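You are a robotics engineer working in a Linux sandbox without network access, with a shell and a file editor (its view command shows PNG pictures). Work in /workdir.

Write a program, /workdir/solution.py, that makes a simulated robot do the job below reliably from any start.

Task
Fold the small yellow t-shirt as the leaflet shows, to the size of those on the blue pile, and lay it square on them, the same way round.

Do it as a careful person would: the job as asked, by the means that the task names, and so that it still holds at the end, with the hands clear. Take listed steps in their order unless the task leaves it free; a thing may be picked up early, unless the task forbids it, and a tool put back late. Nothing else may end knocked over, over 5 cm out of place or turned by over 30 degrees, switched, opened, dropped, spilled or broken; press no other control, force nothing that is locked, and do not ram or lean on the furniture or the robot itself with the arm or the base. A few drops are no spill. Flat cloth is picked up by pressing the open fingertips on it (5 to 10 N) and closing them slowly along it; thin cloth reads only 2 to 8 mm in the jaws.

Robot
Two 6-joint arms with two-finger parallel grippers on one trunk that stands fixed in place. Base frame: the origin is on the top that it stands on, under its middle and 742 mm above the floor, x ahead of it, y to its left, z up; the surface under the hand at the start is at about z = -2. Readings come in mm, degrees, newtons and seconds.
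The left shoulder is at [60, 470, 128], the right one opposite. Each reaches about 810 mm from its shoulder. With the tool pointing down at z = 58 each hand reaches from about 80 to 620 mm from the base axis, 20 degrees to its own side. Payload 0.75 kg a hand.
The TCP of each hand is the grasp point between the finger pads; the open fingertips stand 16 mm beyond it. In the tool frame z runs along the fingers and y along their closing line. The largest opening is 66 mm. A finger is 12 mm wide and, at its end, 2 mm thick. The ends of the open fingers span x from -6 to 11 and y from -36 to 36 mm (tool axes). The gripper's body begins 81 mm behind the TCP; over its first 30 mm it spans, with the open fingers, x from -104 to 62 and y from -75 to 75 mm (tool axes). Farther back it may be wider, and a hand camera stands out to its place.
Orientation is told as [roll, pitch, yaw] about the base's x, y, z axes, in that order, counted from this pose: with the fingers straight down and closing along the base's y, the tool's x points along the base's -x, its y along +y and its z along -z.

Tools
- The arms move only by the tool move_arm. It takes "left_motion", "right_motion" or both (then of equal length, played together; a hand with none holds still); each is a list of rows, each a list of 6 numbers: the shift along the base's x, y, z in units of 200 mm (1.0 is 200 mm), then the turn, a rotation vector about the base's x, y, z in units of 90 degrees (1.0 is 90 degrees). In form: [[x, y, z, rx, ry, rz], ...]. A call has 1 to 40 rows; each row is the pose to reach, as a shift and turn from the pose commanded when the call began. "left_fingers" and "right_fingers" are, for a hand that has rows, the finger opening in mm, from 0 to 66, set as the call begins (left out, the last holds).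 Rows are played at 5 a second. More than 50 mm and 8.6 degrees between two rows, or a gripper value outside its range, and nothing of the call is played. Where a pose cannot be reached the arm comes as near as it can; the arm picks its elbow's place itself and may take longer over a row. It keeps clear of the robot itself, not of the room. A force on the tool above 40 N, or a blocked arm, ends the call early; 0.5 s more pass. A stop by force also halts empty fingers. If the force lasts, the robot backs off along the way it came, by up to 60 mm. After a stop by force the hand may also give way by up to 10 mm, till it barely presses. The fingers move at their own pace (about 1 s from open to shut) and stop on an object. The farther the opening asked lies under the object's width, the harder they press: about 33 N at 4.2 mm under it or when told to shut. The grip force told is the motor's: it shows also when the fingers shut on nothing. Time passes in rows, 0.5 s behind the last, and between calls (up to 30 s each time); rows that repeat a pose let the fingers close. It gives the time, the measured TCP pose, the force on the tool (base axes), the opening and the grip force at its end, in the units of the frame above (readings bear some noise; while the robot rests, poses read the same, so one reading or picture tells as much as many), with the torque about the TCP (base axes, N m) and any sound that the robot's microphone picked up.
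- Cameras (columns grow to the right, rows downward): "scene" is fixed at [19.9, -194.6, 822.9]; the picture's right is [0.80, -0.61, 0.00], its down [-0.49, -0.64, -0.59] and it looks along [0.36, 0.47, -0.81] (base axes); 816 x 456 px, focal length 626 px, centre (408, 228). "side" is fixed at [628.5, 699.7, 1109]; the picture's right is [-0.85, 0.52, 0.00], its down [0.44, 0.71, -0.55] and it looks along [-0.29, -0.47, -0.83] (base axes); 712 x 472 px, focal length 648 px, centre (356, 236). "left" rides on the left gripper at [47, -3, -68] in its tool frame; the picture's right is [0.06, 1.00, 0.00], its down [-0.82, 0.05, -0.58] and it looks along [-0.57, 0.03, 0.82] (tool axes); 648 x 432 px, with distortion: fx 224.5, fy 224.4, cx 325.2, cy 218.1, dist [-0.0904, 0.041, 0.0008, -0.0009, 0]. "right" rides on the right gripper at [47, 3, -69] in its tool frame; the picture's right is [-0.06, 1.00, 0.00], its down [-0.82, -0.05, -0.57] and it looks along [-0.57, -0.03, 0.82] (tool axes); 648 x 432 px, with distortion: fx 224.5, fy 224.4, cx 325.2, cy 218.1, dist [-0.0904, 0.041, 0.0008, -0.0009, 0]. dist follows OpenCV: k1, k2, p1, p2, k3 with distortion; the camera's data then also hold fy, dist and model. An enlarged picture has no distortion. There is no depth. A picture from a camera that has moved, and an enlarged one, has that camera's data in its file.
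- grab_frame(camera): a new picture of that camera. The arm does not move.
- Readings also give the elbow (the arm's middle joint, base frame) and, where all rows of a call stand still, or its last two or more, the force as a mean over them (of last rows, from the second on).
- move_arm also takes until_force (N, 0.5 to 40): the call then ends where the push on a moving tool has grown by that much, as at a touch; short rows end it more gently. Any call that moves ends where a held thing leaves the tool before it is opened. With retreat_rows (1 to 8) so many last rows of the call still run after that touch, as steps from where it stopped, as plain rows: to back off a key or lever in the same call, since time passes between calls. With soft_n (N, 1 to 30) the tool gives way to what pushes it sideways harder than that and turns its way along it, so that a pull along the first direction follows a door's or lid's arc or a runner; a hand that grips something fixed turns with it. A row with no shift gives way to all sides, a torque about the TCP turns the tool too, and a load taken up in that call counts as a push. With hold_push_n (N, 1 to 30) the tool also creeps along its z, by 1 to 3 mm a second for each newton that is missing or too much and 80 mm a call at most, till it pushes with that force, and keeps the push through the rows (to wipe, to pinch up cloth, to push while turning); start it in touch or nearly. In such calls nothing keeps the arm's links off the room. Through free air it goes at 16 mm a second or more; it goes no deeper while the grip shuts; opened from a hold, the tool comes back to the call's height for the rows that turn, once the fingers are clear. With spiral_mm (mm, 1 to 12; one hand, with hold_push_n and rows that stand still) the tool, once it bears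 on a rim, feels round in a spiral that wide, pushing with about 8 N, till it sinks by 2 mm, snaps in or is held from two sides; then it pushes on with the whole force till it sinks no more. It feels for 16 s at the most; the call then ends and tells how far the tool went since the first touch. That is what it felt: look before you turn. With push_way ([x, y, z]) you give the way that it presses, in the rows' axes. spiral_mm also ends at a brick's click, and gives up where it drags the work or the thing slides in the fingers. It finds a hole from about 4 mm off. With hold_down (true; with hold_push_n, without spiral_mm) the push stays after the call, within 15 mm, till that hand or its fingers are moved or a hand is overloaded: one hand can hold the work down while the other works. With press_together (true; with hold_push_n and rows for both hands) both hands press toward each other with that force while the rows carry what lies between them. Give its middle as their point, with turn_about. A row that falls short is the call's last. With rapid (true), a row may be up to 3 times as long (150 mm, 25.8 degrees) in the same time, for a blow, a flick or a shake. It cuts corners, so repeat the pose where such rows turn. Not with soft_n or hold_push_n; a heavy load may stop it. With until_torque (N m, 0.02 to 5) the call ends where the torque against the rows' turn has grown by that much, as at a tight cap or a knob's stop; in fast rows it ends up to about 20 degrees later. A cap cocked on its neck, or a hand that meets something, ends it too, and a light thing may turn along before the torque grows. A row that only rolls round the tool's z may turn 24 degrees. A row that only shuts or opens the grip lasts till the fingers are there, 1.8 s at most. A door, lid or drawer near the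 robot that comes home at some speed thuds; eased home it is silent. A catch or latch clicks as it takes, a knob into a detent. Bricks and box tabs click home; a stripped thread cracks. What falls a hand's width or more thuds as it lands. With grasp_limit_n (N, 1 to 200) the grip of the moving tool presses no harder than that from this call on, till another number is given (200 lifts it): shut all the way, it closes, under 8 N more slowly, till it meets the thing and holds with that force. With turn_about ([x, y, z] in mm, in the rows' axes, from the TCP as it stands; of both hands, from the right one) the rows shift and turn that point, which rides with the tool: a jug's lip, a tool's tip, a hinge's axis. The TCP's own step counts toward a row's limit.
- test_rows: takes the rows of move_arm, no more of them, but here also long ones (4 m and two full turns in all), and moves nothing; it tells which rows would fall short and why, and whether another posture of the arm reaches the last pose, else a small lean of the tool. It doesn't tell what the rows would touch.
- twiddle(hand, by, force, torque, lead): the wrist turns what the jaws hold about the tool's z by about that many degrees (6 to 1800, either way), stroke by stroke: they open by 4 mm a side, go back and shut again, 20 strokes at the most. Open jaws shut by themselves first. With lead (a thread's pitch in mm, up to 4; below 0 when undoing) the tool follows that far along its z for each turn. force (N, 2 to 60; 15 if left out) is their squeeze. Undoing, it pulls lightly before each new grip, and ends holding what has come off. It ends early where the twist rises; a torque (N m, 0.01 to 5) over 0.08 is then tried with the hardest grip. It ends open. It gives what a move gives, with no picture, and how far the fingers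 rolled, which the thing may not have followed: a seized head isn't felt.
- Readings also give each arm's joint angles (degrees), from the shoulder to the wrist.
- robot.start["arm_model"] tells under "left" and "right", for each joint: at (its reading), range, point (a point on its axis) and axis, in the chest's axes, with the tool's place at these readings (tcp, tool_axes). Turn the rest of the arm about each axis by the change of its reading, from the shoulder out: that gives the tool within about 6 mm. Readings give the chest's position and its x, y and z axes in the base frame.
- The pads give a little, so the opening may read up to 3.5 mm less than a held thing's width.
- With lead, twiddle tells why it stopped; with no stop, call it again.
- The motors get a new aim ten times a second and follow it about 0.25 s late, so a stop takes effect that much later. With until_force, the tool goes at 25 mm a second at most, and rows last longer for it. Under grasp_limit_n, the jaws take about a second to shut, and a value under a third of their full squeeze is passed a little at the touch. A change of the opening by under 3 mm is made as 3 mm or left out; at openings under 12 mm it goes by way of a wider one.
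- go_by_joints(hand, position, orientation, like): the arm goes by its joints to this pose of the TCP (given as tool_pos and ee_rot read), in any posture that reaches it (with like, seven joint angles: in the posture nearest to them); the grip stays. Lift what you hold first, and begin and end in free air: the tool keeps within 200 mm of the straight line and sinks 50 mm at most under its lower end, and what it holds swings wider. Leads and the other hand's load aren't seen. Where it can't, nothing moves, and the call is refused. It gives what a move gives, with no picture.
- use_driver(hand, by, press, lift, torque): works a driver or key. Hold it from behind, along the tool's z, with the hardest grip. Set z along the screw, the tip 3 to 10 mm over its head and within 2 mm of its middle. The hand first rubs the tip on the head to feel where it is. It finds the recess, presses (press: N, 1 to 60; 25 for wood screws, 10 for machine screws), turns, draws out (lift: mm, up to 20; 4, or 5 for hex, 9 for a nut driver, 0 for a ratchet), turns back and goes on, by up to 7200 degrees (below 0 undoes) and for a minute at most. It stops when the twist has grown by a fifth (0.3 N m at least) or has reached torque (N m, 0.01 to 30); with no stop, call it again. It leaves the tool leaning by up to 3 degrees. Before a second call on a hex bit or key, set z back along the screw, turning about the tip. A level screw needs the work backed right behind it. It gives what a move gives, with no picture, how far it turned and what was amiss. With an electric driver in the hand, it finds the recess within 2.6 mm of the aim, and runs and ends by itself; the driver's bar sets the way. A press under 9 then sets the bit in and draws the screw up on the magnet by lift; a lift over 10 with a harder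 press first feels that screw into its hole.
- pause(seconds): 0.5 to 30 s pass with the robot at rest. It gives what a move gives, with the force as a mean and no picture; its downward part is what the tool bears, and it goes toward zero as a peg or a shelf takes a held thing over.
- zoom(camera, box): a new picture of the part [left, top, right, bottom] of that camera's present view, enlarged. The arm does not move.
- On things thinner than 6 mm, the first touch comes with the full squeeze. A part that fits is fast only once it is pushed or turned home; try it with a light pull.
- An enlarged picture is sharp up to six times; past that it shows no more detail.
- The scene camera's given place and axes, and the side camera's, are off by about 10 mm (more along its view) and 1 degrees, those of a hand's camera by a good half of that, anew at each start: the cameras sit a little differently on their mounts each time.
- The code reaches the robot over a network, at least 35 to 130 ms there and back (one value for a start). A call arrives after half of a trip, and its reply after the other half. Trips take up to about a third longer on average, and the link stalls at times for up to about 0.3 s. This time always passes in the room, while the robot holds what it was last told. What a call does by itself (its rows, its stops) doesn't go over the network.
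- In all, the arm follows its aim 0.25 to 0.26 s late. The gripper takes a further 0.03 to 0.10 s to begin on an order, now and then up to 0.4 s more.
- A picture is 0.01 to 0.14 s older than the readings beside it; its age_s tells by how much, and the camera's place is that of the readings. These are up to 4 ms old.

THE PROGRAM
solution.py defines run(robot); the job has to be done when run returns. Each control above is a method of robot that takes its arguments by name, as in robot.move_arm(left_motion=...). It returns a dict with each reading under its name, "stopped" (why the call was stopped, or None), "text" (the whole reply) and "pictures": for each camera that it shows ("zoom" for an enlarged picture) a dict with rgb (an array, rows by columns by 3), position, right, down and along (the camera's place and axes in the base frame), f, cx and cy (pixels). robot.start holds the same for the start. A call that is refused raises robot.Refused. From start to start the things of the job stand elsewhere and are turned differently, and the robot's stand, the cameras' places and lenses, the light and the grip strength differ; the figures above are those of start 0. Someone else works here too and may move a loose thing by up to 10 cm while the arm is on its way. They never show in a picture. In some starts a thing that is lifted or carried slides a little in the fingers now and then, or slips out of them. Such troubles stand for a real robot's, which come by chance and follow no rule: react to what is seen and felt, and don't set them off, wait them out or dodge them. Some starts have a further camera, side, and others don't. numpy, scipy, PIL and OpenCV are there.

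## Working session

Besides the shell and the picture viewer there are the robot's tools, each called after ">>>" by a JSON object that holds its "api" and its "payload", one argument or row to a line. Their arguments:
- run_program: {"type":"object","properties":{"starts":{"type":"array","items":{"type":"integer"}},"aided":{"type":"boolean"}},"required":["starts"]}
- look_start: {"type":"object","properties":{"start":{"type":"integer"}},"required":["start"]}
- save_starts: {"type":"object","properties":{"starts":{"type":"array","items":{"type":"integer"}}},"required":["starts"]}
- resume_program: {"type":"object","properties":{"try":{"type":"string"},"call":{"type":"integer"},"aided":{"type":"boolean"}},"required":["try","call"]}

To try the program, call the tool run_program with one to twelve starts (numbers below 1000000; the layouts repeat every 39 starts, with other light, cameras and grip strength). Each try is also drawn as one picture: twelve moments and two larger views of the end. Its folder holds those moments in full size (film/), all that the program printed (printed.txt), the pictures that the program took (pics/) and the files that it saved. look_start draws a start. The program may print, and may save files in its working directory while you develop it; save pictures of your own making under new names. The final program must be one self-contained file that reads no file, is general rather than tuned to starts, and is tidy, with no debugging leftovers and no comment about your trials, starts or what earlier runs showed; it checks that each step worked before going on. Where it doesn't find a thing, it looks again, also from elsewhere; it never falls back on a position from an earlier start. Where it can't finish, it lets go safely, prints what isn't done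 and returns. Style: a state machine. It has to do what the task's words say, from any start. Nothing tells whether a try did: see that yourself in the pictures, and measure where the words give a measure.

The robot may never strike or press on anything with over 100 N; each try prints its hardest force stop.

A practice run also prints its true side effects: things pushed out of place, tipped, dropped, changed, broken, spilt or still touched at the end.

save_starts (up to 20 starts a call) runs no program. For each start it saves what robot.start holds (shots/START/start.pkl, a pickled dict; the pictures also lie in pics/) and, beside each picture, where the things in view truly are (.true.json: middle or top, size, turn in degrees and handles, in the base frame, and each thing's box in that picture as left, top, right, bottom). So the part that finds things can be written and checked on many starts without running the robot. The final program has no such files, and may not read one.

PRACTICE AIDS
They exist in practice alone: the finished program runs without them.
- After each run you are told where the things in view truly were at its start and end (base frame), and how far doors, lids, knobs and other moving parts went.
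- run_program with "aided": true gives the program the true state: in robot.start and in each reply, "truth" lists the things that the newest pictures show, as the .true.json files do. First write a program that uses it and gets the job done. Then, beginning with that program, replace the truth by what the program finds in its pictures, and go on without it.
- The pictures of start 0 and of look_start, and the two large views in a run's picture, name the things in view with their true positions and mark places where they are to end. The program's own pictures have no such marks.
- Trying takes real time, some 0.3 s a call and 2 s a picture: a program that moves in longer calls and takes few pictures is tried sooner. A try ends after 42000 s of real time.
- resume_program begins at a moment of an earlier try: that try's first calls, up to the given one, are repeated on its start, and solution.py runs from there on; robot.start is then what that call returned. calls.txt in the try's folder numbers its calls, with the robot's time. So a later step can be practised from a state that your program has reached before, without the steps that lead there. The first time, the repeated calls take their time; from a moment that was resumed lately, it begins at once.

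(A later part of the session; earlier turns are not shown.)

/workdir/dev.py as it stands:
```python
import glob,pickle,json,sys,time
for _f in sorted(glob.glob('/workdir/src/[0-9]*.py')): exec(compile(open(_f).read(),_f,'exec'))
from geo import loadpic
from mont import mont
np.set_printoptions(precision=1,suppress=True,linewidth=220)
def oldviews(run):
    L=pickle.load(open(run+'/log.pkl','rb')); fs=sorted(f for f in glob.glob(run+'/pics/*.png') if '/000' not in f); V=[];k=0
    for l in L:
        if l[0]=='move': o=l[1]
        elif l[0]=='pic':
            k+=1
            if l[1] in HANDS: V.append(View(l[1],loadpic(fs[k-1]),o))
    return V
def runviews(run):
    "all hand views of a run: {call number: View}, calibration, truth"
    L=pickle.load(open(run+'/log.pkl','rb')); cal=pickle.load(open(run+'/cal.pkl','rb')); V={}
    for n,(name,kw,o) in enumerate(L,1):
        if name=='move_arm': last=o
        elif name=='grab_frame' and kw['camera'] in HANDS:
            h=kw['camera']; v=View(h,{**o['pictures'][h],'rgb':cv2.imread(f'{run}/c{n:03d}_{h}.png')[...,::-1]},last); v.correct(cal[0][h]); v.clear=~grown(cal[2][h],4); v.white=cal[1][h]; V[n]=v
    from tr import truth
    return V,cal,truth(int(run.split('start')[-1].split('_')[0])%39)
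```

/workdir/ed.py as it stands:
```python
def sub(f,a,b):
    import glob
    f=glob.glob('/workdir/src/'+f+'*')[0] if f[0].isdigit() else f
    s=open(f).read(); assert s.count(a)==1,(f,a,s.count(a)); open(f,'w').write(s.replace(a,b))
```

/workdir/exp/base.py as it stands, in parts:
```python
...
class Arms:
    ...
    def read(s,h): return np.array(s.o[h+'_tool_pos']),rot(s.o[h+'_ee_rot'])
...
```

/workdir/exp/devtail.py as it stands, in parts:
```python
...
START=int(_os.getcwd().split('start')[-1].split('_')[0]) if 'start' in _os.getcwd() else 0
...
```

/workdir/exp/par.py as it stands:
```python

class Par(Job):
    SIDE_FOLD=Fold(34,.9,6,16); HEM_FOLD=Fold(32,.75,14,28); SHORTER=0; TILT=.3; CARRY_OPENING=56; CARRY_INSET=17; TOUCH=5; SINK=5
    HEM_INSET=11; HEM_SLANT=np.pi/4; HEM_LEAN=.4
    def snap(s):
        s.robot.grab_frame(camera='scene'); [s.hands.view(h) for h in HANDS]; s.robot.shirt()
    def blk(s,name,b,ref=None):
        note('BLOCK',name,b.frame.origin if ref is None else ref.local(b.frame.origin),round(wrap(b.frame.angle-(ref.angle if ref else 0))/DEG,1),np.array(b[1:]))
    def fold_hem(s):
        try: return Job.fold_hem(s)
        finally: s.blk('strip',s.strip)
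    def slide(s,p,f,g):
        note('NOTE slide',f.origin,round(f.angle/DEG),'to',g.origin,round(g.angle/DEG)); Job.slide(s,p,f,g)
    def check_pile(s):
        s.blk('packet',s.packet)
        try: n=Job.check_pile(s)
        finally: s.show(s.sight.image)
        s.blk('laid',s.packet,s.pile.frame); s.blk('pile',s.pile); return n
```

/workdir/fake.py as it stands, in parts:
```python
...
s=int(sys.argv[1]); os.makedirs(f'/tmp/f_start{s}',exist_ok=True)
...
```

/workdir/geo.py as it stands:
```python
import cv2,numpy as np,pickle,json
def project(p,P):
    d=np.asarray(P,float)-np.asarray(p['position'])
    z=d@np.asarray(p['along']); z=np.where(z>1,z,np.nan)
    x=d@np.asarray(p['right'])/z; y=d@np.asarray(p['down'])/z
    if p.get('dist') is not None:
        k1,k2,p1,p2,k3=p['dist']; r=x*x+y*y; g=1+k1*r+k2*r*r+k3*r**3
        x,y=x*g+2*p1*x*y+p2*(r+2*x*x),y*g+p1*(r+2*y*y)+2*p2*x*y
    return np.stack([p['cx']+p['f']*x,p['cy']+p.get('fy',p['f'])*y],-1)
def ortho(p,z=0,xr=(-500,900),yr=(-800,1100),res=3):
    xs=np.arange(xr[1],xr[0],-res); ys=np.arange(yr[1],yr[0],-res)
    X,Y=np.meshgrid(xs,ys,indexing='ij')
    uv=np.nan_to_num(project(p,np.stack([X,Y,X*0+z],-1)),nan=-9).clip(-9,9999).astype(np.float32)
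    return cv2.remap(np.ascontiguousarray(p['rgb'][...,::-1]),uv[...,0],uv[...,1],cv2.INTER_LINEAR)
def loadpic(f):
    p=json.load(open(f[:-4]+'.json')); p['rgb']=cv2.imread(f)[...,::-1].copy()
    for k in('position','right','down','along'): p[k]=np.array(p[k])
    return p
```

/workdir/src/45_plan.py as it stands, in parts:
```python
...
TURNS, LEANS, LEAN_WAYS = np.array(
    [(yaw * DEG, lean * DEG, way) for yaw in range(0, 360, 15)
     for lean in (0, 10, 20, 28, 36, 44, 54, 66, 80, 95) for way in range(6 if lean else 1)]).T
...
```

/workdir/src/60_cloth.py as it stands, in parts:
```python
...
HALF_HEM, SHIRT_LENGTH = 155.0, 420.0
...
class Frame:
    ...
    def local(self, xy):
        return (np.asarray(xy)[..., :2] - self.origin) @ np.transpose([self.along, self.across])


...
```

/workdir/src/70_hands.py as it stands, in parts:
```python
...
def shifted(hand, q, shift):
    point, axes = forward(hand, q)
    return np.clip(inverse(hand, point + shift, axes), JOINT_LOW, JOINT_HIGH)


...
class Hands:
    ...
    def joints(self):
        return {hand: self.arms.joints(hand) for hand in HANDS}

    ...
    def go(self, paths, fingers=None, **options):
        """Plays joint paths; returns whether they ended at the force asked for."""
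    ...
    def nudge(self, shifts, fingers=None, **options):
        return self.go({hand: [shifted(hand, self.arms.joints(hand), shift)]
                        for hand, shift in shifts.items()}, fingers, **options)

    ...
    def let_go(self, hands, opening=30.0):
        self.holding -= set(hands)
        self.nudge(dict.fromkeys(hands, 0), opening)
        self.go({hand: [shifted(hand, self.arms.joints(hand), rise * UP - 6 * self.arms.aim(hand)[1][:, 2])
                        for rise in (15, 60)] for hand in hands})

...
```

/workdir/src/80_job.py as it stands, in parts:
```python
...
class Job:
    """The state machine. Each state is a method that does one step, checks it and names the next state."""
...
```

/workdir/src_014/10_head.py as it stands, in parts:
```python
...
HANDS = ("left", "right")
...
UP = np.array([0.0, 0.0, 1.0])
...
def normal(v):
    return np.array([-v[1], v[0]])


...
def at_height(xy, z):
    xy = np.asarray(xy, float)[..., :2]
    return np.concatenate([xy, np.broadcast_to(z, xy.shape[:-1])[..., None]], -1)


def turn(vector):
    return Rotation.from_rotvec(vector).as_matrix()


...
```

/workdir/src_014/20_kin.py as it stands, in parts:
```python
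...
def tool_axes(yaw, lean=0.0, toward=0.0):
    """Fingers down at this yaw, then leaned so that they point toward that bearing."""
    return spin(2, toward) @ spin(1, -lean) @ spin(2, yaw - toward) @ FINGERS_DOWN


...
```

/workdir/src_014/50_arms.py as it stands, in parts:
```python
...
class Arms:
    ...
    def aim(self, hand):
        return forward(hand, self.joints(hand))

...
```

View /workdir/v/a.png

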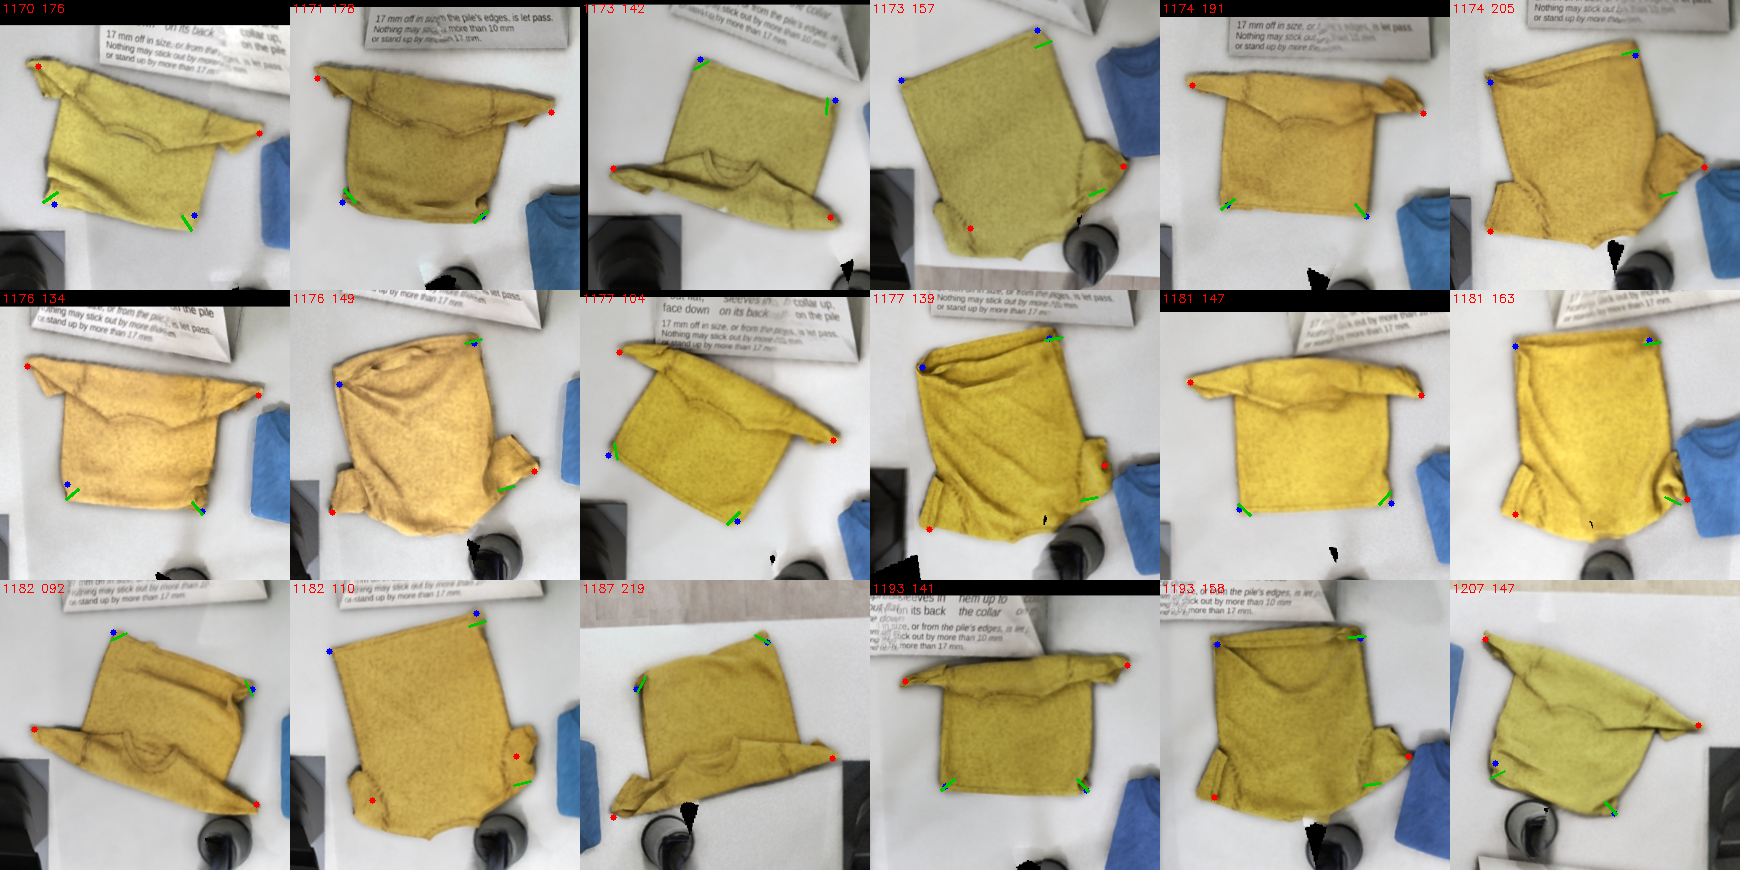

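```bash
cd /workdir && cat src/20_kin.py | sed -n 1,88p; cat src/75_places.py; cat fk.sh mk.sh; ls exp
```

```text
# ---------------------------------------------------------------- the arms' geometry

SHOULDER = {hand: np.array([60.0, 470.0 * SIDE[hand], 128.0]) for hand in HANDS}
UPPER_ARM, FOREARM, WRIST_TO_TIP, TCP_TO_TIP = 305.9, 300.0, 216.0, 16.0
JOINT_LOW = np.array([-170, -88, 25, -165, 8, -168]) * DEG
JOINT_HIGH = np.array([170, 79, 162, 165, 123, 168]) * DEG
FINGERS_DOWN = np.diag([-1.0, 1.0, -1.0])
OPEN = 66.0


def spin(axis, angle):
    """Turns (one or many) about the x, y or z axis, given as 0, 1 or 2."""
    one, two = (axis + 1) % 3, (axis + 2) % 3
    matrix = np.zeros(np.shape(angle) + (3, 3))
    matrix[..., axis, axis] = 1
    matrix[..., one, one] = matrix[..., two, two] = np.cos(angle)
    matrix[..., two, one], matrix[..., one, two] = np.sin(angle), -np.sin(angle)
    return matrix


def tool_axes(yaw, lean=0.0, toward=0.0):
    """Fingers down at this yaw, then leaned so that they point toward that bearing."""
    return spin(2, toward) @ spin(1, -lean) @ spin(2, yaw - toward) @ FINGERS_DOWN


def links(hand, q):
    """Elbow, wrist and tool axes for the joints q: swivel, shoulder, elbow, roll, pitch, roll."""
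    q = np.moveaxis(q, -1, 0)
    upper = spin(2, q[0]) @ spin(1, q[1])
    fore = upper @ spin(1, q[2])
    elbow = SHOULDER[hand] + UPPER_ARM * upper[..., 2]
    return elbow, elbow + FOREARM * fore[..., 2], fore @ spin(2, q[3]) @ spin(1, q[4]) @ spin(2, q[5])


def forward(hand, q):
    _, wrist, axes = links(hand, q)
    return wrist + WRIST_TO_TIP * axes[..., 2], axes


def inverse(hand, point, axes):
    """Joint angles (elbow up) for one pose or many; out of reach the elbow comes out just past its limit."""
    w = point - WRIST_TO_TIP * axes[..., 2] - SHOULDER[hand]
    swivel = np.arctan2(w[..., 1], w[..., 0])
    bend = (norm(w) ** 2 - UPPER_ARM ** 2 - FOREARM ** 2) / (2 * UPPER_ARM * FOREARM)
    elbow = np.arccos(np.clip(bend, -1, np.cos(JOINT_LOW[2] - 0.06)))
    shoulder = (np.arctan2(norm(w[..., :2]), w[..., 2])
                - np.arctan2(FOREARM * np.sin(elbow), UPPER_ARM + FOREARM * np.cos(elbow)))
    m = spin(1, -shoulder - elbow) @ spin(2, -swivel) @ axes
    return np.stack([swivel, shoulder, elbow, np.arctan2(m[..., 1, 2], m[..., 0, 2]),
                     np.arccos(np.clip(m[..., 2, 2], -1, 1)),
                     np.arctan2(m[..., 2, 1], -m[..., 2, 0])], -1)


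def azimuth(hand, point):
    return bearing(np.asarray(point)[:2] - SHOULDER[hand][:2])


def read_pose(reply, hand):
    axes = Rotation.from_euler("xyz", reply[hand + "_ee_rot"], degrees=True).as_matrix() @ FINGERS_DOWN
    return np.array(reply[hand + "_tool_pos"]) + TCP_TO_TIP * axes[:, 2], axes



# Balls that cover the gripper: x, y, z from the fingertips' middle, share of the opening in y, radius.
GRIPPER = np.array([[2, 3, -10, 0.5, 9], [2, -3, -10, -0.5, 9], [0, 7, -42, 0.5, 16],
                    [0, -7, -42, -0.5, 16], [0, 10, -80, 0.5, 24], [0, -10, -80, -0.5, 24],
                    [0, 52, -110, 0, 30], [0, -52, -110, 0, 30], [47, 0, -92, 0, 22],
                    [-82, 10, -125, 0, 33], [-82, -10, -125, 0, 33], [-40, 0, -150, 0, 26],
                    [0, 0, -150, 0, 42], [0, 0, -216, 0, 42]])
ALONG_LINK = np.array([0.0, 0.2, 0.4, 0.6, 0.8])[:, None]
RADII = np.r_[GRIPPER[:, 4], [40] * 9]


def body(hand, q, opening):
    """Middles of the balls that cover the gripper, the forearm and the upper arm."""
    elbow, wrist, axes = links(hand, q)
    elbow, wrist = elbow[..., None, :], wrist[..., None, :]
    local = GRIPPER[:, :3] + np.outer(GRIPPER[:, 3], [0, opening, 0]) + WRIST_TO_TIP * UP
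    return np.concatenate([wrist + local @ np.swapaxes(axes, -1, -2), elbow + ALONG_LINK * (wrist - elbow),
                           elbow + ALONG_LINK[1:] * (SHOULDER[hand] - elbow)], -2)


def gap_between(balls, others):
    """The least distance between two arms' balls (one set or many)."""
    squares = ((balls ** 2).sum(-1)[..., None] + (others ** 2).sum(-1)[..., None, :]
               - 2 * balls @ np.swapaxes(others, -1, -2))
    return (np.sqrt(np.maximum(squares, 0)) - RADII[:, None] - RADII).min((-2, -1))

# ---------------------------------------------------------------- where there is room for the shirt

# A place for the shirt: the frame at the middle of the edge that the hands hold, pointing into the
# cloth, the sign of v on the left hand's side, and how awkward the place is.
Place = namedtuple("Place", "frame left cost")
ROOM = Grid((-200, -700), (700, 700), 4.0)


def both_sides(half):
    half = np.atleast_2d(half)
    return np.r_[half, half * [1, -1]]


def free_room(boxes, table):
    """For each cell of the room's map, how far it is from where the boxes stand on the table."""
    points = at_height(ROOM.xy, table + 6)
    distance = np.minimum.reduce([box_distance(box, points) for box in boxes])
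    return np.maximum(distance, 0) - ROOM.cell * ndimage.distance_transform_edt(distance <= 0)


class Places:
    """Weighs all the ways in which the shirt could lie on the table."""

    def __init__(self, planner, far_edge):
        self.origins = Grid((0, -280), (530, 290), 12.0).xy.reshape(-1, 1, 2)
        plates = [box for box in ROBOT_PARTS if box.half[2] < 20]
        tall = [box for box in ROBOT_PARTS if box.half[2] >= 20] + list(planner.things.values())
        self.tall = np.minimum(free_room(tall, planner.table), ROOM.xy[..., 0] + 80)
        self.low = np.minimum(free_room(plates, planner.table), far_edge - ROOM.xy[..., 0])

    def best(self, body, sleeves, pinches, held, angles=np.arange(0, 360, 7.5) * DEG):
        """Places from good to bad, for a shirt with these rims and places to pinch and to hold high."""
        places, body = [], np.concatenate([body, *(body[::2] * [1, share] for share in (0.15, 0.45, 0.72))])
        for angle in angles:
            turned = Frame((0, 0), angle)

            def short(field, points, margin):
                cells = np.clip((self.origins + turned.place(points) - ROOM.low) / ROOM.cell + 0.5,
                                0, np.subtract(ROOM.shape, 1)).astype(int)
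                return np.maximum(0, margin - field[cells[..., 0], cells[..., 1]].min(1))

            def stretch(left, points, near, far):
                reach = np.concatenate([
                    norm(self.origins + turned.place(np.multiply(points, [1, left * SIDE[hand]]))
                         - SHOULDER[hand][:2]) for hand in HANDS], 1)
                return np.maximum(0, near - reach.min(1)) + np.maximum(0, reach.max(1) - far) / 2

            cost = ((short(self.tall, both_sides(body), 18) / 16) ** 2
                    + (short(self.tall, both_sides(sleeves), 10) / 30) ** 2
                    + (short(self.low, both_sides(body), 0) / 60) ** 2
                    + (short(self.tall, both_sides(pinches), 36) / 12) ** 2
                    + (short(self.low, both_sides(pinches), 35) / 20) ** 2)
            for left in (1, -1):
                if left * turned.across[1] < -0.01:
                    continue
                total = (cost + 0.5 * turned.across[0] ** 2 + (stretch(left, pinches, 195, 630) / 40) ** 2
                         + (stretch(left, held, 220, 620) / 35) ** 2 + (self.origins[:, 0, 1] / 700) ** 2)
                k = total.argmin()
                places.append(Place(Frame(self.origins[k, 0], angle), left, total[k]))
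        return sorted(places, key=lambda place: place.cost)

    def for_rope(self):
        rim = along_polyline([(-100, 0), (-100, 235), (0, 270), (100, 235), (100, 0)], 25)
        return self.best(rim, rim[:1], [(-40, 235), (40, 235)], [(0, 0)])

    def for_spread(self, collar_far):
        """The free edge comes to lie where the hem is wanted, so that the shirt need not be turned over by its hem."""
        body = along_polyline([(-15, 0), (-15, 180), (320, 180), (320, 0)], 25)
        return self.best(body, [(0, 255), (60, 225)], [(0, 235), (295, 148)], [(300, 235)],
                         (np.arange(-45, 46, 5) + (180 if collar_far else 0)) * DEG)

    def for_flat(self, collar_far):
        body = along_polyline([(0, 0), *HALF_BODY, (SHIRT_LENGTH, 0)], 25)
        return self.best(body, along_polyline(SLEEVE, 25), [(8, 145), (8, 60), (325, 195)], [(SHIRT_LENGTH, 145)],
                         (np.arange(-30, 31, 5) + (0 if collar_far else 180)) * DEG)

    def nearer(self, hem, side, cuff):
        """Where to slide a shirt with this side folded in, for that side's hand to reach the hem and the other side."""
        hand = "left" if side * hem.across[1] > 0 else "right"
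        rim = along_polyline([(0, -100), (0, 92), (390, 92), (SHIRT_LENGTH, 45), (SHIRT_LENGTH, -45), (360, -150)], 15)

        def cost(frame):
            way = np.linspace(hem.place(rim * [1, side]), frame.place(rim * [1, side]), 5)
            room = ROOM.sample(self.tall, way).min(1)
            reach = norm(frame.place([(8, side * 60), (30, -side * 147), cuff]) - SHOULDER[hand][:2])
            return ((max(0, reach[0] - 630, reach[1:].min() - 630) / 40) ** 2
                    + (max(0, min(22, room[0]) - room.min()) / 8) ** 2 + (max(0, 22 - room[-1]) / 12) ** 2
                    + np.sqrt(norm(way[-1] - way[0]).max() / 150) + (wrap(frame.angle - hem.angle) / 0.4) ** 2)

        middle = np.array([200, 0])
        return min((Frame(Frame(hem.place(middle + [slant * far, side * far]), hem.angle + twist).place(-middle),
                          hem.angle + twist) for far in range(0, 230, 8) for slant in np.linspace(-0.6, 0.6, 13)
                    for twist in np.linspace(-1, 1, 7) * far / 450), key=cost)

    def clear_of_things(self, packet, length):
        """Where to slide a packet, backward, so that there is room for the hands beyond its collar end."""
        frames = [Frame(packet.place((-far, 0)), packet.angle) for far in (0, *range(40, 190, 10))]
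        return min(frames, key=lambda frame: max(0, 45 - ROOM.sample(
            self.tall, frame.place(both_sides([(length + 75, 0), (length + 75, 65)]))).min()))
#!/bin/bash
# dry runs, two at a time
printf '%s\n' "$@" | xargs -P2 -I{} sh -c 'OMP_NUM_THREADS=1 timeout 100 python3 fake.py {} 2>&1 | uniq | cut -c1-200 | tail -n 4 | sed "s/^/{}: /"'
#!/bin/sh
cat src/[0-9]*.py exp/$1.py exp/devjob.py exp/devtail.py > solution.py
ba.py
ba2.py
ba3.py
base.py
c1.py
common.py
data.py
devjob.py
devjob0.py
devtail.py
e1.py
e2.py
e3.py
e4.py
e5.py
e6.py
e7.py
e8.py
fing.py
fit.py
k1.py
lag.py
par.py
r1.py
r2.py
rest.py
sph.py
st1.py
t1.py
t2.py
t3.py
t4.py
t5.py
t6.py
t7.py
t8.py
```

```bash
cd /workdir && cat exp/t8.py && python3 - <<'E'
from ed import sub
sub('80','''        gap, off, hang = across[0] - across[1], left * np.mean(across), frame.local(np.mean(grips, 0))[0]
        ridges, tilt = dict.fromkeys(HANDS, 0.0), self.TILT
        stops = [{hand: Stop(at_height(grip, self.hands.level[hand] + self.CARRY_OPENING / 2 * np.sin(tilt)), first,
                             3.0, False, -tilt * frame.along, 20.0) for hand, grip in zip(HANDS, grips)}]
''','''        gap, off = across[0] - across[1], left * np.mean(across)
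        hang = frame.local(np.mean(grips, 0))[0] - self.CARRY_OPENING / 2
        ridges, tilt = dict.fromkeys(HANDS, 0.0), self.TILT
        stops = [{hand: Stop(at_height(grip, self.hands.level[hand] + self.CARRY_OPENING / 2 * np.sin(tilt)), first,
                             3.0, True, slope=-tilt * frame.along) for hand, grip in zip(HANDS, grips)}]
''')
sub('80','''        high = top + hang + 40
''','''        high = top + hang + 55
''')
sub('80','''        hands.let_go(HANDS, 40)
        return self.check_pile''','''        self.snap()
        hands.let_go(HANDS, self.LOOSE, self.COMB * self.pile.frame.along)
        return self.check_pile''')
sub('80','''-0.6 * share * pile.along))''','''-self.LAY_LEAN * share * pile.along))''')
sub('70','''    def let_go(self, hands, opening=30.0):
        self.holding -= set(hands)
        self.nudge(dict.fromkeys(hands, 0), opening)
        self.go({hand: [shifted(hand, self.arms.joints(hand), rise * UP - 6 * self.arms.aim(hand)[1][:, 2])
                        for rise in (15, 60)] for hand in hands})
''','''    def let_go(self, hands, opening=30.0, away=(0.0, 0.0)):
        self.holding -= set(hands)
        self.nudge(dict.fromkeys(hands, 0), opening)
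        self.go({hand: [shifted(hand, self.arms.joints(hand), at_height(away, rise) - 6 * self.arms.aim(hand)[1][:, 2])
                        for rise in (15, 60)] for hand in hands})
''')
sub('45','''# that yaw matters, whether both fingertips have to be level, the lean wanted (a level vector) and
# how much that matters.
Stop = namedtuple("Stop", "point yaw strict level lean firm", defaults=(1.0, False, (0.0, 0.0), 0.6))''',
'''# that yaw matters, whether both fingertips have to touch, the lean wanted (a level vector), and the
# slope of what they touch (a level vector, uphill).
Stop = namedtuple("Stop", "point yaw strict level lean slope", defaults=(1.0, False, (0.0, 0.0), (0.0, 0.0)))''')
sub('45','''        axes = tool_axes(yaw, LEANS, toward)
''','''        axes = turn(at_height(-normal(stop.slope), 0.0)) @ tool_axes(yaw, LEANS, toward)
''')
sub('45','stop.firm * norm','0.6 * norm')
sub('75','''[(8, 145), (8, 60), (325, 195)], [(SHIRT_LENGTH, 145)],''','''[(8, 145), (8, 60), (325, 195)], [(SHIRT_LENGTH, 145)],''')
E
sed -i 's/HEM_FOLD=Fold(32,.75,14,28); SHORTER=0; TILT=.3; CARRY_OPENING=56; CARRY_INSET=17; TOUCH=5; SINK=5/HEM_FOLD=Fold(32,.75,40,28); SHORTER=0; TILT=.13; CARRY_OPENING=66; CARRY_INSET=25; TOUCH=5; SINK=5; LOOSE=40; COMB=35; LAY_LEAN=.7/' exp/par.py
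python3 - <<'E'
exec(open('/workdir/dev.py').read())
A=turn(at_height(-normal((.13,0)),0.0))@tool_axes(np.pi/2); print(A.round(2))
E
```

```text
exec(open('exp/t6.py').read().split("if __name__")[0])
import os
class RB:
    start=pickle.load(open('shots/0/start.pkl','rb')); Refused=KeyError
def job(s):
    pile,leaf=scene(s)
    if pile is None: return None
    j=Job(RB); j.pile=pile; j.pile_top=34; j.hands.level=dict(left=0,right=0); P=j.planner; P.things['pile']=pile_box(pile,0,39); j.far_edge=600 if leaf else 435
    j.set_leaflet(leaf and Frame((500,leaf.origin[1]),0))
    f=f'/tmp/pl{s}.pkl'
    j.room=Places(P,j.far_edge)
    if os.path.exists(f): o,a=pickle.load(open(f,'rb'))
    else: p=j.room.for_flat(pile.frame.along[0]<0)[0].frame; o,a=p.origin,p.angle; pickle.dump((o,a),open(f,'wb'))
    j.hem=Frame(o,a); side=np.sign(j.hem.local(pile.frame.origin)[1]); j.r0=far_reach(j.hem,side)
    if j.r0>690: j.hem=j.room.nearer(j.hem,side)
    j.r1=far_reach(j.hem,side); return j
if __name__=='__main__':
  for s in map(int,sys.argv[1:]):
    j=job(s)
    if not j: continue
    j.CARRY_LEAN=.5; j.OVER=10; j.LAY_END=10; j.CARRY_INSET=10; out=[]
    for j.CARRY_RIDGE,g in((0,(62,-62)),(np.pi/2,(75,-75)),(0,(35,-75)),(0,(75,-35))):
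        st=j.carry_stops(Block(Frame(j.hem.place((203,0)),j.hem.angle),217,178,0,0),g); P=j.planner; G=[]
        og=Planner.gaps; P.gaps=lambda *a:(G.append(og(P,*a)),np.zeros(3))[1]
        try: c=P.plan(by_hand(st),{},{},40)[1]; out.append(f'{c:.1f}{G[0].round().astype(int)}')
        except NoWay as e: out.append(str(e)[:12])
    print(s,np.int_(j.pile.frame.place((109,0))),round(j.pile.frame.angle/DEG),int(j.r0),int(j.r1),*out)
[[-0.  -1.   0.1]
 [-1.   0.   0. ]
 [-0.  -0.1 -1. ]]
```

```bash
cd /workdir && cat exp/par.py > exp/e9.py && cat >> exp/e9.py <<'E'
MOST_ROUNDS=9
class Dev(Par):
    def run(s):
        k=START%3
        if k==1: s.CARRY_OPENING=56; s.CARRY_INSET=21
        if k==2: s.TILT=.26; s.CARRY_INSET=27
        Job.run(s)
E
./mk.sh e9 && cat fake.py | head -80 && time ./fk.sh 1210 1211 1212 1213 1215 1216 1221 1222 1224 1227 1229 1233
```

```text
# kinematic dry run of solution.py with drawn shapes: catches plain bugs and reach problems before a slow try
import sys,os,pickle,glob,numpy as np
sys.path.insert(0,'/workdir'); from tr import truth
from scipy.spatial.transform import Rotation as Rot
s=int(sys.argv[1]); os.makedirs(f'/tmp/f_start{s}',exist_ok=True)
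st=pickle.load(open(f'shots/{s%39}/start.pkl','rb')); th=truth(s%39)
src=open('solution.py').read(); os.chdir(f'/tmp/f_start{s}'); open('notes.txt','w'); [os.remove(f) for f in glob.glob('o*')]
G={}; exec(compile(src,'/workdir/solution.py','exec'),G); Frame=G['Frame']; MAP=G['MAP']; DEG=np.pi/180; import cv2
p=([t for t in th if 'blue' in t['name']]+[dict(centre=[40,-210],yaw=-93)])[0]; PF=Frame(p['centre'][:2],p['yaw']*DEG+np.pi/2)
l=([t for t in th if t['name']=='leaflet']+[dict(centre=[-300,0] if PF.origin[1]>0 else [450,20],yaw=-100)])[0]; a=l['yaw']*DEG+np.pi/2; W={'leaf':Frame(np.array(l['centre'][:2])-94*G['heading'](a),a)}
def pts():
    r=np.random.rand(600,2); z=r[:,0]*240+15
    return np.r_[np.c_[W['leaf'].place(np.c_[z*np.tan(28*DEG),r[:,1]*410-205]),z],np.c_[PF.place(r*140-70),z*0+34]]
G['calibrate']=lambda V,F:({h:np.zeros(12) for h in F},pts()); G['points_in_space']=lambda V:pts()
sym=lambda T:np.r_[np.array(T),np.array(T)[::-1]*[1,-1]]
c=[t for t in th if 'yellow' in t['name']]; W['shape']=Frame(c[0]['centre'][:2] if c else(150,130),1.).place([(-90,-80),(-90,80),(60,90),(130,0),(60,-90)]); W['print']=None
J=G['Job']
def hook(name,f):
    if not hasattr(J,name): return
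    old=getattr(J,name)
    def new(self,*a):
        r=old(self,*a); f(self,*a); return r
    new.__name__=name; setattr(J,name,new)
FLAT=sym([(0,155),(245,155),(265,205),(345,215),(360,155),(420,45)])
hook('slide_leaflet',lambda j,g:(W.update(leaf=g),j.set_leaflet(g)))
hook('string_out',lambda j:W.update(shape=j.places['rope'][0].frame.place([(0,220),(70,0),(0,-210),(-70,0)])))
def laid(j,place,ridges,gap,lay):
    f=W['frame']=place.frame; W['half']={1:HF,-1:HF}; W.update(shape=f.place(FLAT if lay.gap<400 else sym([(0,245),(80,200),(60,155),(305,155)])),print=None)
HF=np.array([(0,155),(245,155),(265,205),(345,215),(360,155),(420,45)]); H1=np.array([(0,90),(245,90),(280,130),(340,125),(360,90),(395,90),(420,45)]); H2=np.array([(0,90),(395,90),(420,45)])
hook('lay_down',laid)
def drawn(j,p,a,b):
    W['shape']=b.place(a.local(W['shape'])); W['frame']=Frame(b.place(a.local(W['frame'].origin)),W['frame'].angle+b.angle-a.angle)
hook('slide',drawn)
def folded(j,paths,crease,fold):
    f=W['frame']; g=np.sign(f.local(crease.origin)[1])
    if abs(f.local(crease.origin)[0])>100: W['shape']=f.place(sym([(203,90),(395,90),(420,45)])); return
    W['half'][g]=H2; W['shape']=f.place(np.r_[W['half'][1],W['half'][-1][::-1]*[1,-1]])
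hook('fold_over',folded)
class R:
    class Refused(Exception): pass
    start=st; o=dict(st,pictures={})
    def move_arm(s,**kw):
        o=s.o=dict(s.o); o['stopped']=None
        for h in('left','right'):
            if h+'_motion' in kw:
                p0=np.array(o[h+'_tool_pos']); r0=Rot.from_euler('xyz',o[h+'_ee_rot'],degrees=True)
                for r in np.array(kw[h+'_motion']):
                    o[h+'_tool_pos']=list(p0+200*r[:3]); o[h+'_ee_rot']=list((Rot.from_rotvec(r[3:]*np.pi/2)*r0).as_euler('xyz',degrees=True))
                    q=G['inverse'](h,*G['read_pose'](o,h))
                    if np.any(q<G['JOINT_LOW']-.04)|np.any(q>G['JOINT_HIGH']+.04): print('limit',round(o['time']),h,np.degrees(q).round())
                P=G['read_pose'](o,h)[0]; onp=(abs(PF.local(P))<[118,100]).all(); o[h+'_ft_force']=[0,0,12*(P[2]<40*onp)]
                n=len(kw[h+'_motion'])
                if h+'_fingers' in kw:
                    if o[h+'_gripper_width']==3 and onp and kw[h+'_fingers']>3: W.update(shape=PF.place(sym([(-110,90),(90,90),(110,45)])),print=PF.place((0,0)))
                    o[h+'_gripper_width']=max(3,kw[h+'_fingers'])
        o['time']+=.2*n+.6+3*('hold_push_n' in kw); return o
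    def grab_frame(s,camera):
        q=st['pictures'].get(camera,st['pictures']['scene']); p=dict(q)
        if camera in('left','right'):
            a,A=G['read_pose'](st,camera); b,B=G['read_pose'](s.o,camera)
            p['position']=b+B@A.T@(q['position']-a)
            for k in('right','down','along'): p[k]=B@A.T@q[k]
            v=G['View'](camera,p,s.o); yy,xx=np.mgrid[:432:2,:648:2]; px=np.c_[xx.ravel(),yy.ravel()]+.5; im=np.zeros((216,324,3),np.uint8)+200
            def paint(poly,z,c): im[MAP.sample(np.float32(MAP.fill(poly)),v.on_level(px,z)).reshape(216,324)>.5]=c
            paint(PF.place(sym([(-109,89),(88,89),(109,45)])),34,(60,100,170)); z=50 if np.abs(W['shape'].mean(0)-PF.origin).max()<60 else 4; paint(W['shape'],z,(200,170,60))
            if W['print'] is not None: paint(W['print']+np.array([(-20,-20),(20,0),(-20,20)]),z,(60,70,120))
            im=im.repeat(2,0).repeat(2,1); im[200:,200:240]=0; im[200:,400:440]=0; p['rgb']=im
        return dict(pictures={camera:p})
G['Arms'].pressed=lambda *a:None
r=R(); G['run'](r); print(s,s%39,'time',round(r.o['time']))
1210: 1210 1 time 193
1211: 1211 2 time 176
1212: 1212 3 time 212
1213: 1213 4 time 233
1215: 1215 6 time 190
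1216: 1216 7 time 220
1221: 1221 12 time 206
1222: 1222 13 time 178
1227: 1227 18 time 199
1224: 1224 15 time 212
1229: 1229 20 time 242
1233: 1233 24 time 215
real	1m5.943s
user	1m59.708s
sys	0m8.445s
```

```bash
cd /workdir && for s in 1210 1211 1212 1213 1215 1216 1221 1222 1224 1227 1229 1233; do grep -h "TROUBLE\|BLOCK laid" /tmp/f_start$s/notes.txt | cut -c1-150 | sed "s/^/$s /"; done; cp -r src src_016
```

```text
(no output)
```

>>> {"api": "run_program", "payload": {
  "starts": [1210,1211,1212,1213,1215,1216,1221,1222,1224,1227,1229,1233],
  "aided": true
}}

```text
start 1210: the program ran to its end; ended at 282 s after 191 calls; force stops 0; side effects: none; picture: runs/016_start1210/film.png
truly, at the start (base frame, mm): small yellow t-shirt middle [271.0, 56.0, 17.0], its own corners (two of the hem, then the upper outer ends) [[223.0, 28.0, -2.0], [275.0, 63.0, -4.0], [311.0, -2.0, -4.0], [215.0, 166.0, -4.0]], the middle of its top edge [313.0, 96.0, -3.0], 22% lying open; leaflet middle [564.0, -31.0, 127.0], turned -97.0 degrees; folded blue t-shirt middle [107.0, -246.0, 26.0], turned -86.0 degrees; folded blue t-shirt middle [106.0, -257.0, 5.0], turned -89.0 degrees
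truly, at the end (base frame, mm): small yellow t-shirt middle [223.0, 130.0, 1.0], its own corners (two of the hem, then the upper outer ends) [[79.0, -80.0, 5.0], [317.0, -97.0, -3.0], [438.0, 219.0, -4.0], [251.0, 160.0, 3.0]], the middle of its top edge [210.0, 338.0, -3.0], 72% lying open; folded blue t-shirt middle [107.0, -246.0, 26.0], turned -86.0 degrees; folded blue t-shirt middle [106.0, -257.0, 5.0], turned -89.0 degrees
fold_hem: the hands cannot get at the shirt where it lies
spread_by_ends: the left hand cannot reach there

start 1211: the program ran to its end; ended at 296 s after 223 calls; force stops 0; side effects: none; picture: runs/016_start1211/film.png
truly, at the start (base frame, mm): small yellow t-shirt middle [124.0, -120.0, 18.0], its own corners (two of the hem, then the upper outer ends) [[179.0, -112.0, -1.0], [119.0, -124.0, -2.0], [110.0, -51.0, -3.0], [135.0, -243.0, -2.0]], the middle of its top edge [71.0, -141.0, -2.0], 22% lying open; folded blue t-shirt middle [212.0, 209.0, 27.0], turned 82.0 degrees; folded blue t-shirt middle [215.0, 220.0, 6.0], turned 80.0 degrees
truly, at the end (base frame, mm): small yellow t-shirt middle [267.0, -121.0, 3.0], its own corners (two of the hem, then the upper outer ends) [[411.0, 124.0, 5.0], [142.0, -24.0, 4.0], [294.0, -339.0, -3.0], [108.0, -31.0, -1.0]], the middle of its top edge [214.0, -267.0, -2.0], 51% lying open; folded blue t-shirt middle [212.0, 209.0, 27.0], turned 82.0 degrees; folded blue t-shirt middle [215.0, 220.0, 6.0], turned 80.0 degrees
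carry_to_pile: stopped in row 1 (left hand): the held thing left the tool;

start 1212: the program ran to its end; ended at 341 s after 251 calls; force stops 2, the hardest at 62 N; side effects: none; picture: runs/016_start1212/film.png
truly, at the start (base frame, mm): small yellow t-shirt middle [255.0, 102.0, 18.0], its own corners (two of the hem, then the upper outer ends) [[204.0, 79.0, -1.0], [259.0, 108.0, -2.0], [288.0, 40.0, -3.0], [211.0, 217.0, -3.0]], the middle of its top edge [301.0, 137.0, -2.0], 22% lying open; leaflet middle [554.0, 215.0, 129.0], turned -97.0 degrees; folded blue t-shirt middle [317.0, -132.0, 27.0], turned -76.0 degrees; folded blue t-shirt middle [319.0, -136.0, 6.0], turned -79.0 degrees
truly, at the end (base frame, mm): small yellow t-shirt middle [298.0, 175.0, 14.0], its own corners (two of the hem, then the upper outer ends) [[161.0, 187.0, -2.0], [194.0, 214.0, -3.0], [315.0, 135.0, 33.0], [232.0, 118.0, 4.0]], the middle of its top edge [473.0, 150.0, -2.0], 33% lying open; folded blue t-shirt middle [317.0, -132.0, 27.0], turned -76.0 degrees; folded blue t-shirt middle [319.0, -136.0, 6.0], turned -79.0 degrees
fold_side: the hands cannot get at the shirt where it lies

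start 1213: the program ran to its end; ended at 472 s after 329 calls; force stops 0; side effects: none; picture: runs/016_start1213/film.png
truly, at the start (base frame, mm): small yellow t-shirt middle [246.0, 32.0, 15.0], its own corners (two of the hem, then the upper outer ends) [[191.0, 19.0, -4.0], [251.0, 37.0, -5.0], [265.0, -36.0, -6.0], [226.0, 153.0, -5.0]], the middle of its top edge [298.0, 57.0, -5.0], 22% lying open; leaflet middle [492.0, 9.0, 126.0], turned -102.0 degrees; folded blue t-shirt middle [123.0, -211.0, 24.0], turned -83.0 degrees; folded blue t-shirt middle [125.0, -213.0, 3.0], turned -85.0 degrees
truly, at the end (base frame, mm): small yellow t-shirt middle [280.0, -2.0, 8.0], its own corners (two of the hem, then the upper outer ends) [[163.0, -3.0, -5.0], [205.0, -64.0, 13.0], [234.0, 1.0, 9.0], [255.0, 10.0, 17.0]], the middle of its top edge [172.0, 10.0, -5.0], 23% lying open; folded blue t-shirt middle [123.0, -211.0, 24.0], turned -83.0 degrees; folded blue t-shirt middle [125.0, -213.0, 3.0], turned -85.0 degrees
carry_to_pile: stopped in row 1 (right hand): the held thing left the tool;
carry_to_pile: stopped in row 1 (left hand): the held thing left the tool;

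start 1215: the program ran to its end; ended at 329 s after 246 calls; force stops 0; side effects: none; picture: runs/016_start1215/film.png
truly, at the start (base frame, mm): small yellow t-shirt middle [264.0, 90.0, 21.0], its own corners (two of the hem, then the upper outer ends) [[218.0, 59.0, 3.0], [267.0, 97.0, 1.0], [307.0, 35.0, 1.0], [201.0, 196.0, 1.0]], the middle of its top edge [303.0, 133.0, 1.0], 22% lying open; folded blue t-shirt middle [263.0, -234.0, 31.0], turned -97.0 degrees; folded blue t-shirt middle [261.0, -248.0, 10.0], turned -100.0 degrees; leaflet middle [611.0, 92.0, 132.0], turned -101.0 degrees
truly, at the end (base frame, mm): small yellow t-shirt middle [214.0, 72.0, 10.0], its own corners (two of the hem, then the upper outer ends) [[209.0, 364.0, 23.0], [365.0, 113.0, 1.0], [125.0, -141.0, 17.0], [263.0, 17.0, 24.0]], the middle of its top edge [256.0, -73.0, 1.0], 44% lying open; folded blue t-shirt middle [263.0, -234.0, 31.0], turned -97.0 degrees; folded blue t-shirt middle [261.0, -248.0, 10.0], turned -100.0 degrees
carry_to_pile: stopped in row 1 (left hand): the held thing left the tool;

start 1216: the program ran to its end; ended at 307 s after 199 calls; force stops 0; side effects: none; picture: runs/016_start1216/film.png
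truly, at the start (base frame, mm): small yellow t-shirt middle [195.0, 42.0, 14.0], its own corners (two of the hem, then the upper outer ends) [[152.0, 7.0, -5.0], [197.0, 49.0, -6.0], [242.0, -10.0, -6.0], [124.0, 143.0, -6.0]], the middle of its top edge [230.0, 88.0, -6.0], 22% lying open; leaflet middle [447.0, 73.0, 125.0], turned -103.0 degrees; folded blue t-shirt middle [89.0, -189.0, 24.0], turned -77.0 degrees; folded blue t-shirt middle [92.0, -193.0, 3.0], turned -79.0 degrees
truly, at the end (base frame, mm): small yellow t-shirt middle [326.0, 279.0, 7.0], its own corners (two of the hem, then the upper outer ends) [[360.0, 129.0, -6.0], [247.0, 51.0, -5.0], [368.0, 325.0, -6.0], [401.0, 353.0, -6.0]], the middle of its top edge [306.0, 488.0, 14.0], 40% lying open; folded blue t-shirt middle [89.0, -189.0, 24.0], turned -77.0 degrees; folded blue t-shirt middle [92.0, -193.0, 3.0], turned -79.0 degrees; leaflet middle [446.0, 75.0, 125.0], turned -102.0 degrees

start 1221: the program ran to its end; ended at 257 s after 155 calls; force stops 0; side effects: none; picture: runs/016_start1221/film.png
truly, at the start (base frame, mm): small yellow t-shirt middle [225.0, 131.0, 21.0], its own corners (two of the hem, then the upper outer ends) [[176.0, 105.0, 2.0], [229.0, 137.0, 1.0], [262.0, 72.0, 0.0], [174.0, 243.0, 1.0]], the middle of its top edge [269.0, 169.0, 1.0], 21% lying open; folded blue t-shirt middle [165.0, -208.0, 30.0], turned -92.0 degrees; folded blue t-shirt middle [164.0, -217.0, 9.0], turned -95.0 degrees; leaflet middle [586.0, 135.0, 132.0], turned -85.0 degrees
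truly, at the end (base frame, mm): small yellow t-shirt middle [324.0, 244.0, 14.0], its own corners (two of the hem, then the upper outer ends) [[294.0, 514.0, 16.0], [289.0, 326.0, 1.0], [401.0, 47.0, 1.0], [256.0, 198.0, 12.0]], the middle of its top edge [410.0, 130.0, 7.0], 37% lying open; folded blue t-shirt middle [165.0, -208.0, 30.0], turned -92.0 degrees; folded blue t-shirt middle [164.0, -217.0, 9.0], turned -95.0 degrees

start 1222: the program ran to its end; ended at 39 s after 42 calls; force stops 0; side effects: none; picture: runs/016_start1222/film.png
truly, at the start (base frame, mm): small yellow t-shirt middle [206.0, 150.0, 12.0], its own corners (two of the hem, then the upper outer ends) [[157.0, 123.0, -7.0], [209.0, 156.0, -8.0], [243.0, 90.0, -9.0], [153.0, 261.0, -8.0]], the middle of its top edge [249.0, 188.0, -8.0], 22% lying open; folded blue t-shirt middle [250.0, -193.0, 21.0], turned -92.0 degrees; folded blue t-shirt middle [248.0, -203.0, 0.0], turned -95.0 degrees; leaflet middle [642.0, 74.0, 123.0], turned -85.0 degrees
truly, at the end (base frame, mm): small yellow t-shirt middle [206.0, 150.0, 12.0], its own corners (two of the hem, then the upper outer ends) [[157.0, 123.0, -7.0], [209.0, 156.0, -8.0], [243.0, 90.0, -9.0], [153.0, 261.0, -8.0]], the middle of its top edge [249.0, 188.0, -8.0], 22% lying open; folded blue t-shirt middle [250.0, -193.0, 21.0], turned -92.0 degrees; folded blue t-shirt middle [248.0, -203.0, 0.0], turned -95.0 degrees; leaflet middle [642.0, 74.0, 123.0], turned -85.0 degrees
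look_around: the fingers feel nothing under them

start 1224: the program ran to its end; ended at 187 s after 138 calls; force stops 2, the hardest at 137 N; side effects: none; picture: runs/016_start1224/film.png
truly, at the start (base frame, mm): small yellow t-shirt middle [247.0, 179.0, 18.0], its own corners (two of the hem, then the upper outer ends) [[199.0, 151.0, -1.0], [250.0, 186.0, -2.0], [286.0, 121.0, -3.0], [191.0, 289.0, -2.0]], the middle of its top edge [289.0, 219.0, -2.0], 22% lying open; leaflet middle [535.0, 255.0, 129.0], turned -90.0 degrees; folded blue t-shirt middle [268.0, -182.0, 27.0], turned -120.0 degrees; folded blue t-shirt middle [261.0, -184.0, 6.0], turned -123.0 degrees
truly, at the end (base frame, mm): small yellow t-shirt middle [166.0, 134.0, 12.0], its own corners (two of the hem, then the upper outer ends) [[164.0, 42.0, -3.0], [302.0, 34.0, 2.0], [358.0, 34.0, 3.0], [-29.0, 309.0, -3.0]], the middle of its top edge [176.0, 184.0, 29.0], 35% lying open; folded blue t-shirt middle [268.0, -182.0, 27.0], turned -120.0 degrees; folded blue t-shirt middle [261.0, -184.0, 6.0], turned -123.0 degrees; leaflet middle [535.0, 255.0, 129.0], turned -90.0 degrees
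spread_by_ends: the left hand cannot reach there
assess: the right hand cannot reach there
spread_by_ends: stopped in row 3 (left hand): the force on the tool passed i
spread_by_ends: the left hand cannot reach there
assess: the right hand cannot reach there
spread_by_ends: stopped in row 10 (left hand): the force on the tool passed 
spread_by_ends: the left hand cannot reach there
assess: the right hand cannot reach there
finish: stopped in row 6 (left hand): the arm was blocked (arm near

start 1227: the program ran to its end; ended at 374 s after 268 calls; force stops 0; side effects: none; picture: runs/016_start1227/film.png
truly, at the start (base frame, mm): small yellow t-shirt middle [248.0, 63.0, 15.0], its own corners (two of the hem, then the upper outer ends) [[207.0, 25.0, -4.0], [250.0, 70.0, -5.0], [299.0, 15.0, -6.0], [169.0, 158.0, -5.0]], the middle of its top edge [280.0, 111.0, -5.0], 21% lying open; folded blue t-shirt middle [120.0, -227.0, 24.0], turned -69.0 degrees; folded blue t-shirt middle [122.0, -232.0, 3.0], turned -72.0 degrees; leaflet middle [599.0, -2.0, 126.0], turned -78.0 degrees
truly, at the end (base frame, mm): small yellow t-shirt middle [213.0, 113.0, 3.0], its own corners (two of the hem, then the upper outer ends) [[240.0, 382.0, 6.0], [340.0, 159.0, -1.0], [95.0, -108.0, 9.0], [341.0, 79.0, 11.0]], the middle of its top edge [196.0, -43.0, -5.0], 45% lying open; folded blue t-shirt middle [120.0, -227.0, 24.0], turned -69.0 degrees; folded blue t-shirt middle [122.0, -232.0, 3.0], turned -72.0 degrees
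carry_to_pile: stopped in row 1 (left hand): the held thing left the tool;

start 1229: the program ran to its end; ended at 300 s after 212 calls; force stops 0; side effects: kid tee is still touched; picture: runs/016_start1229/film.png
truly, at the start (base frame, mm): small yellow t-shirt middle [204.0, 126.0, 21.0], its own corners (two of the hem, then the upper outer ends) [[151.0, 110.0, 2.0], [209.0, 131.0, 1.0], [228.0, 59.0, 1.0], [177.0, 246.0, 1.0]], the middle of its top edge [255.0, 154.0, 1.0], 22% lying open; leaflet middle [481.0, 126.0, 132.0], turned -103.0 degrees; folded blue t-shirt middle [153.0, -246.0, 31.0], turned -105.0 degrees; folded blue t-shirt middle [149.0, -252.0, 10.0], turned -107.0 degrees
truly, at the end (base frame, mm): small yellow t-shirt middle [97.0, -275.0, 58.0], its own corners (two of the hem, then the upper outer ends) [[185.0, -181.0, 62.0], [164.0, -264.0, 64.0], [55.0, -280.0, 71.0], [5.0, -246.0, 46.0]], the middle of its top edge [116.0, -246.0, 68.0], 23% lying open; folded blue t-shirt middle [153.0, -246.0, 31.0], turned -105.0 degrees; folded blue t-shirt middle [149.0, -252.0, 10.0], turned -107.0 degrees; leaflet middle [484.0, 125.0, 132.0], turned -105.0 degrees

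start 1233: the program ran to its end; ended at 389 s after 259 calls; force stops 0; side effects: none; picture: runs/016_start1233/film.png
truly, at the start (base frame, mm): small yellow t-shirt middle [140.0, 145.0, 21.0], its own corners (two of the hem, then the upper outer ends) [[86.0, 130.0, 2.0], [145.0, 150.0, 0.0], [163.0, 79.0, 0.0], [114.0, 266.0, 0.0]], the middle of its top edge [191.0, 173.0, 1.0], 22% lying open; leaflet middle [479.0, 0.0, 131.0], turned -101.0 degrees
truly, at the end (base frame, mm): small yellow t-shirt middle [212.0, 105.0, 7.0], its own corners (two of the hem, then the upper outer ends) [[15.0, 285.0, 18.0], [289.0, 182.0, 16.0], [222.0, -141.0, 15.0], [327.0, 286.0, 5.0]], the middle of its top edge [354.0, 23.0, 1.0], 58% lying open; folded blue t-shirt middle [51.0, -184.0, 30.0], turned -105.0 degrees; folded blue t-shirt middle [45.0, -212.0, 9.0], turned -100.0 degrees
carry_to_pile: stopped in row 1 (left hand): the held thing left the tool;
```

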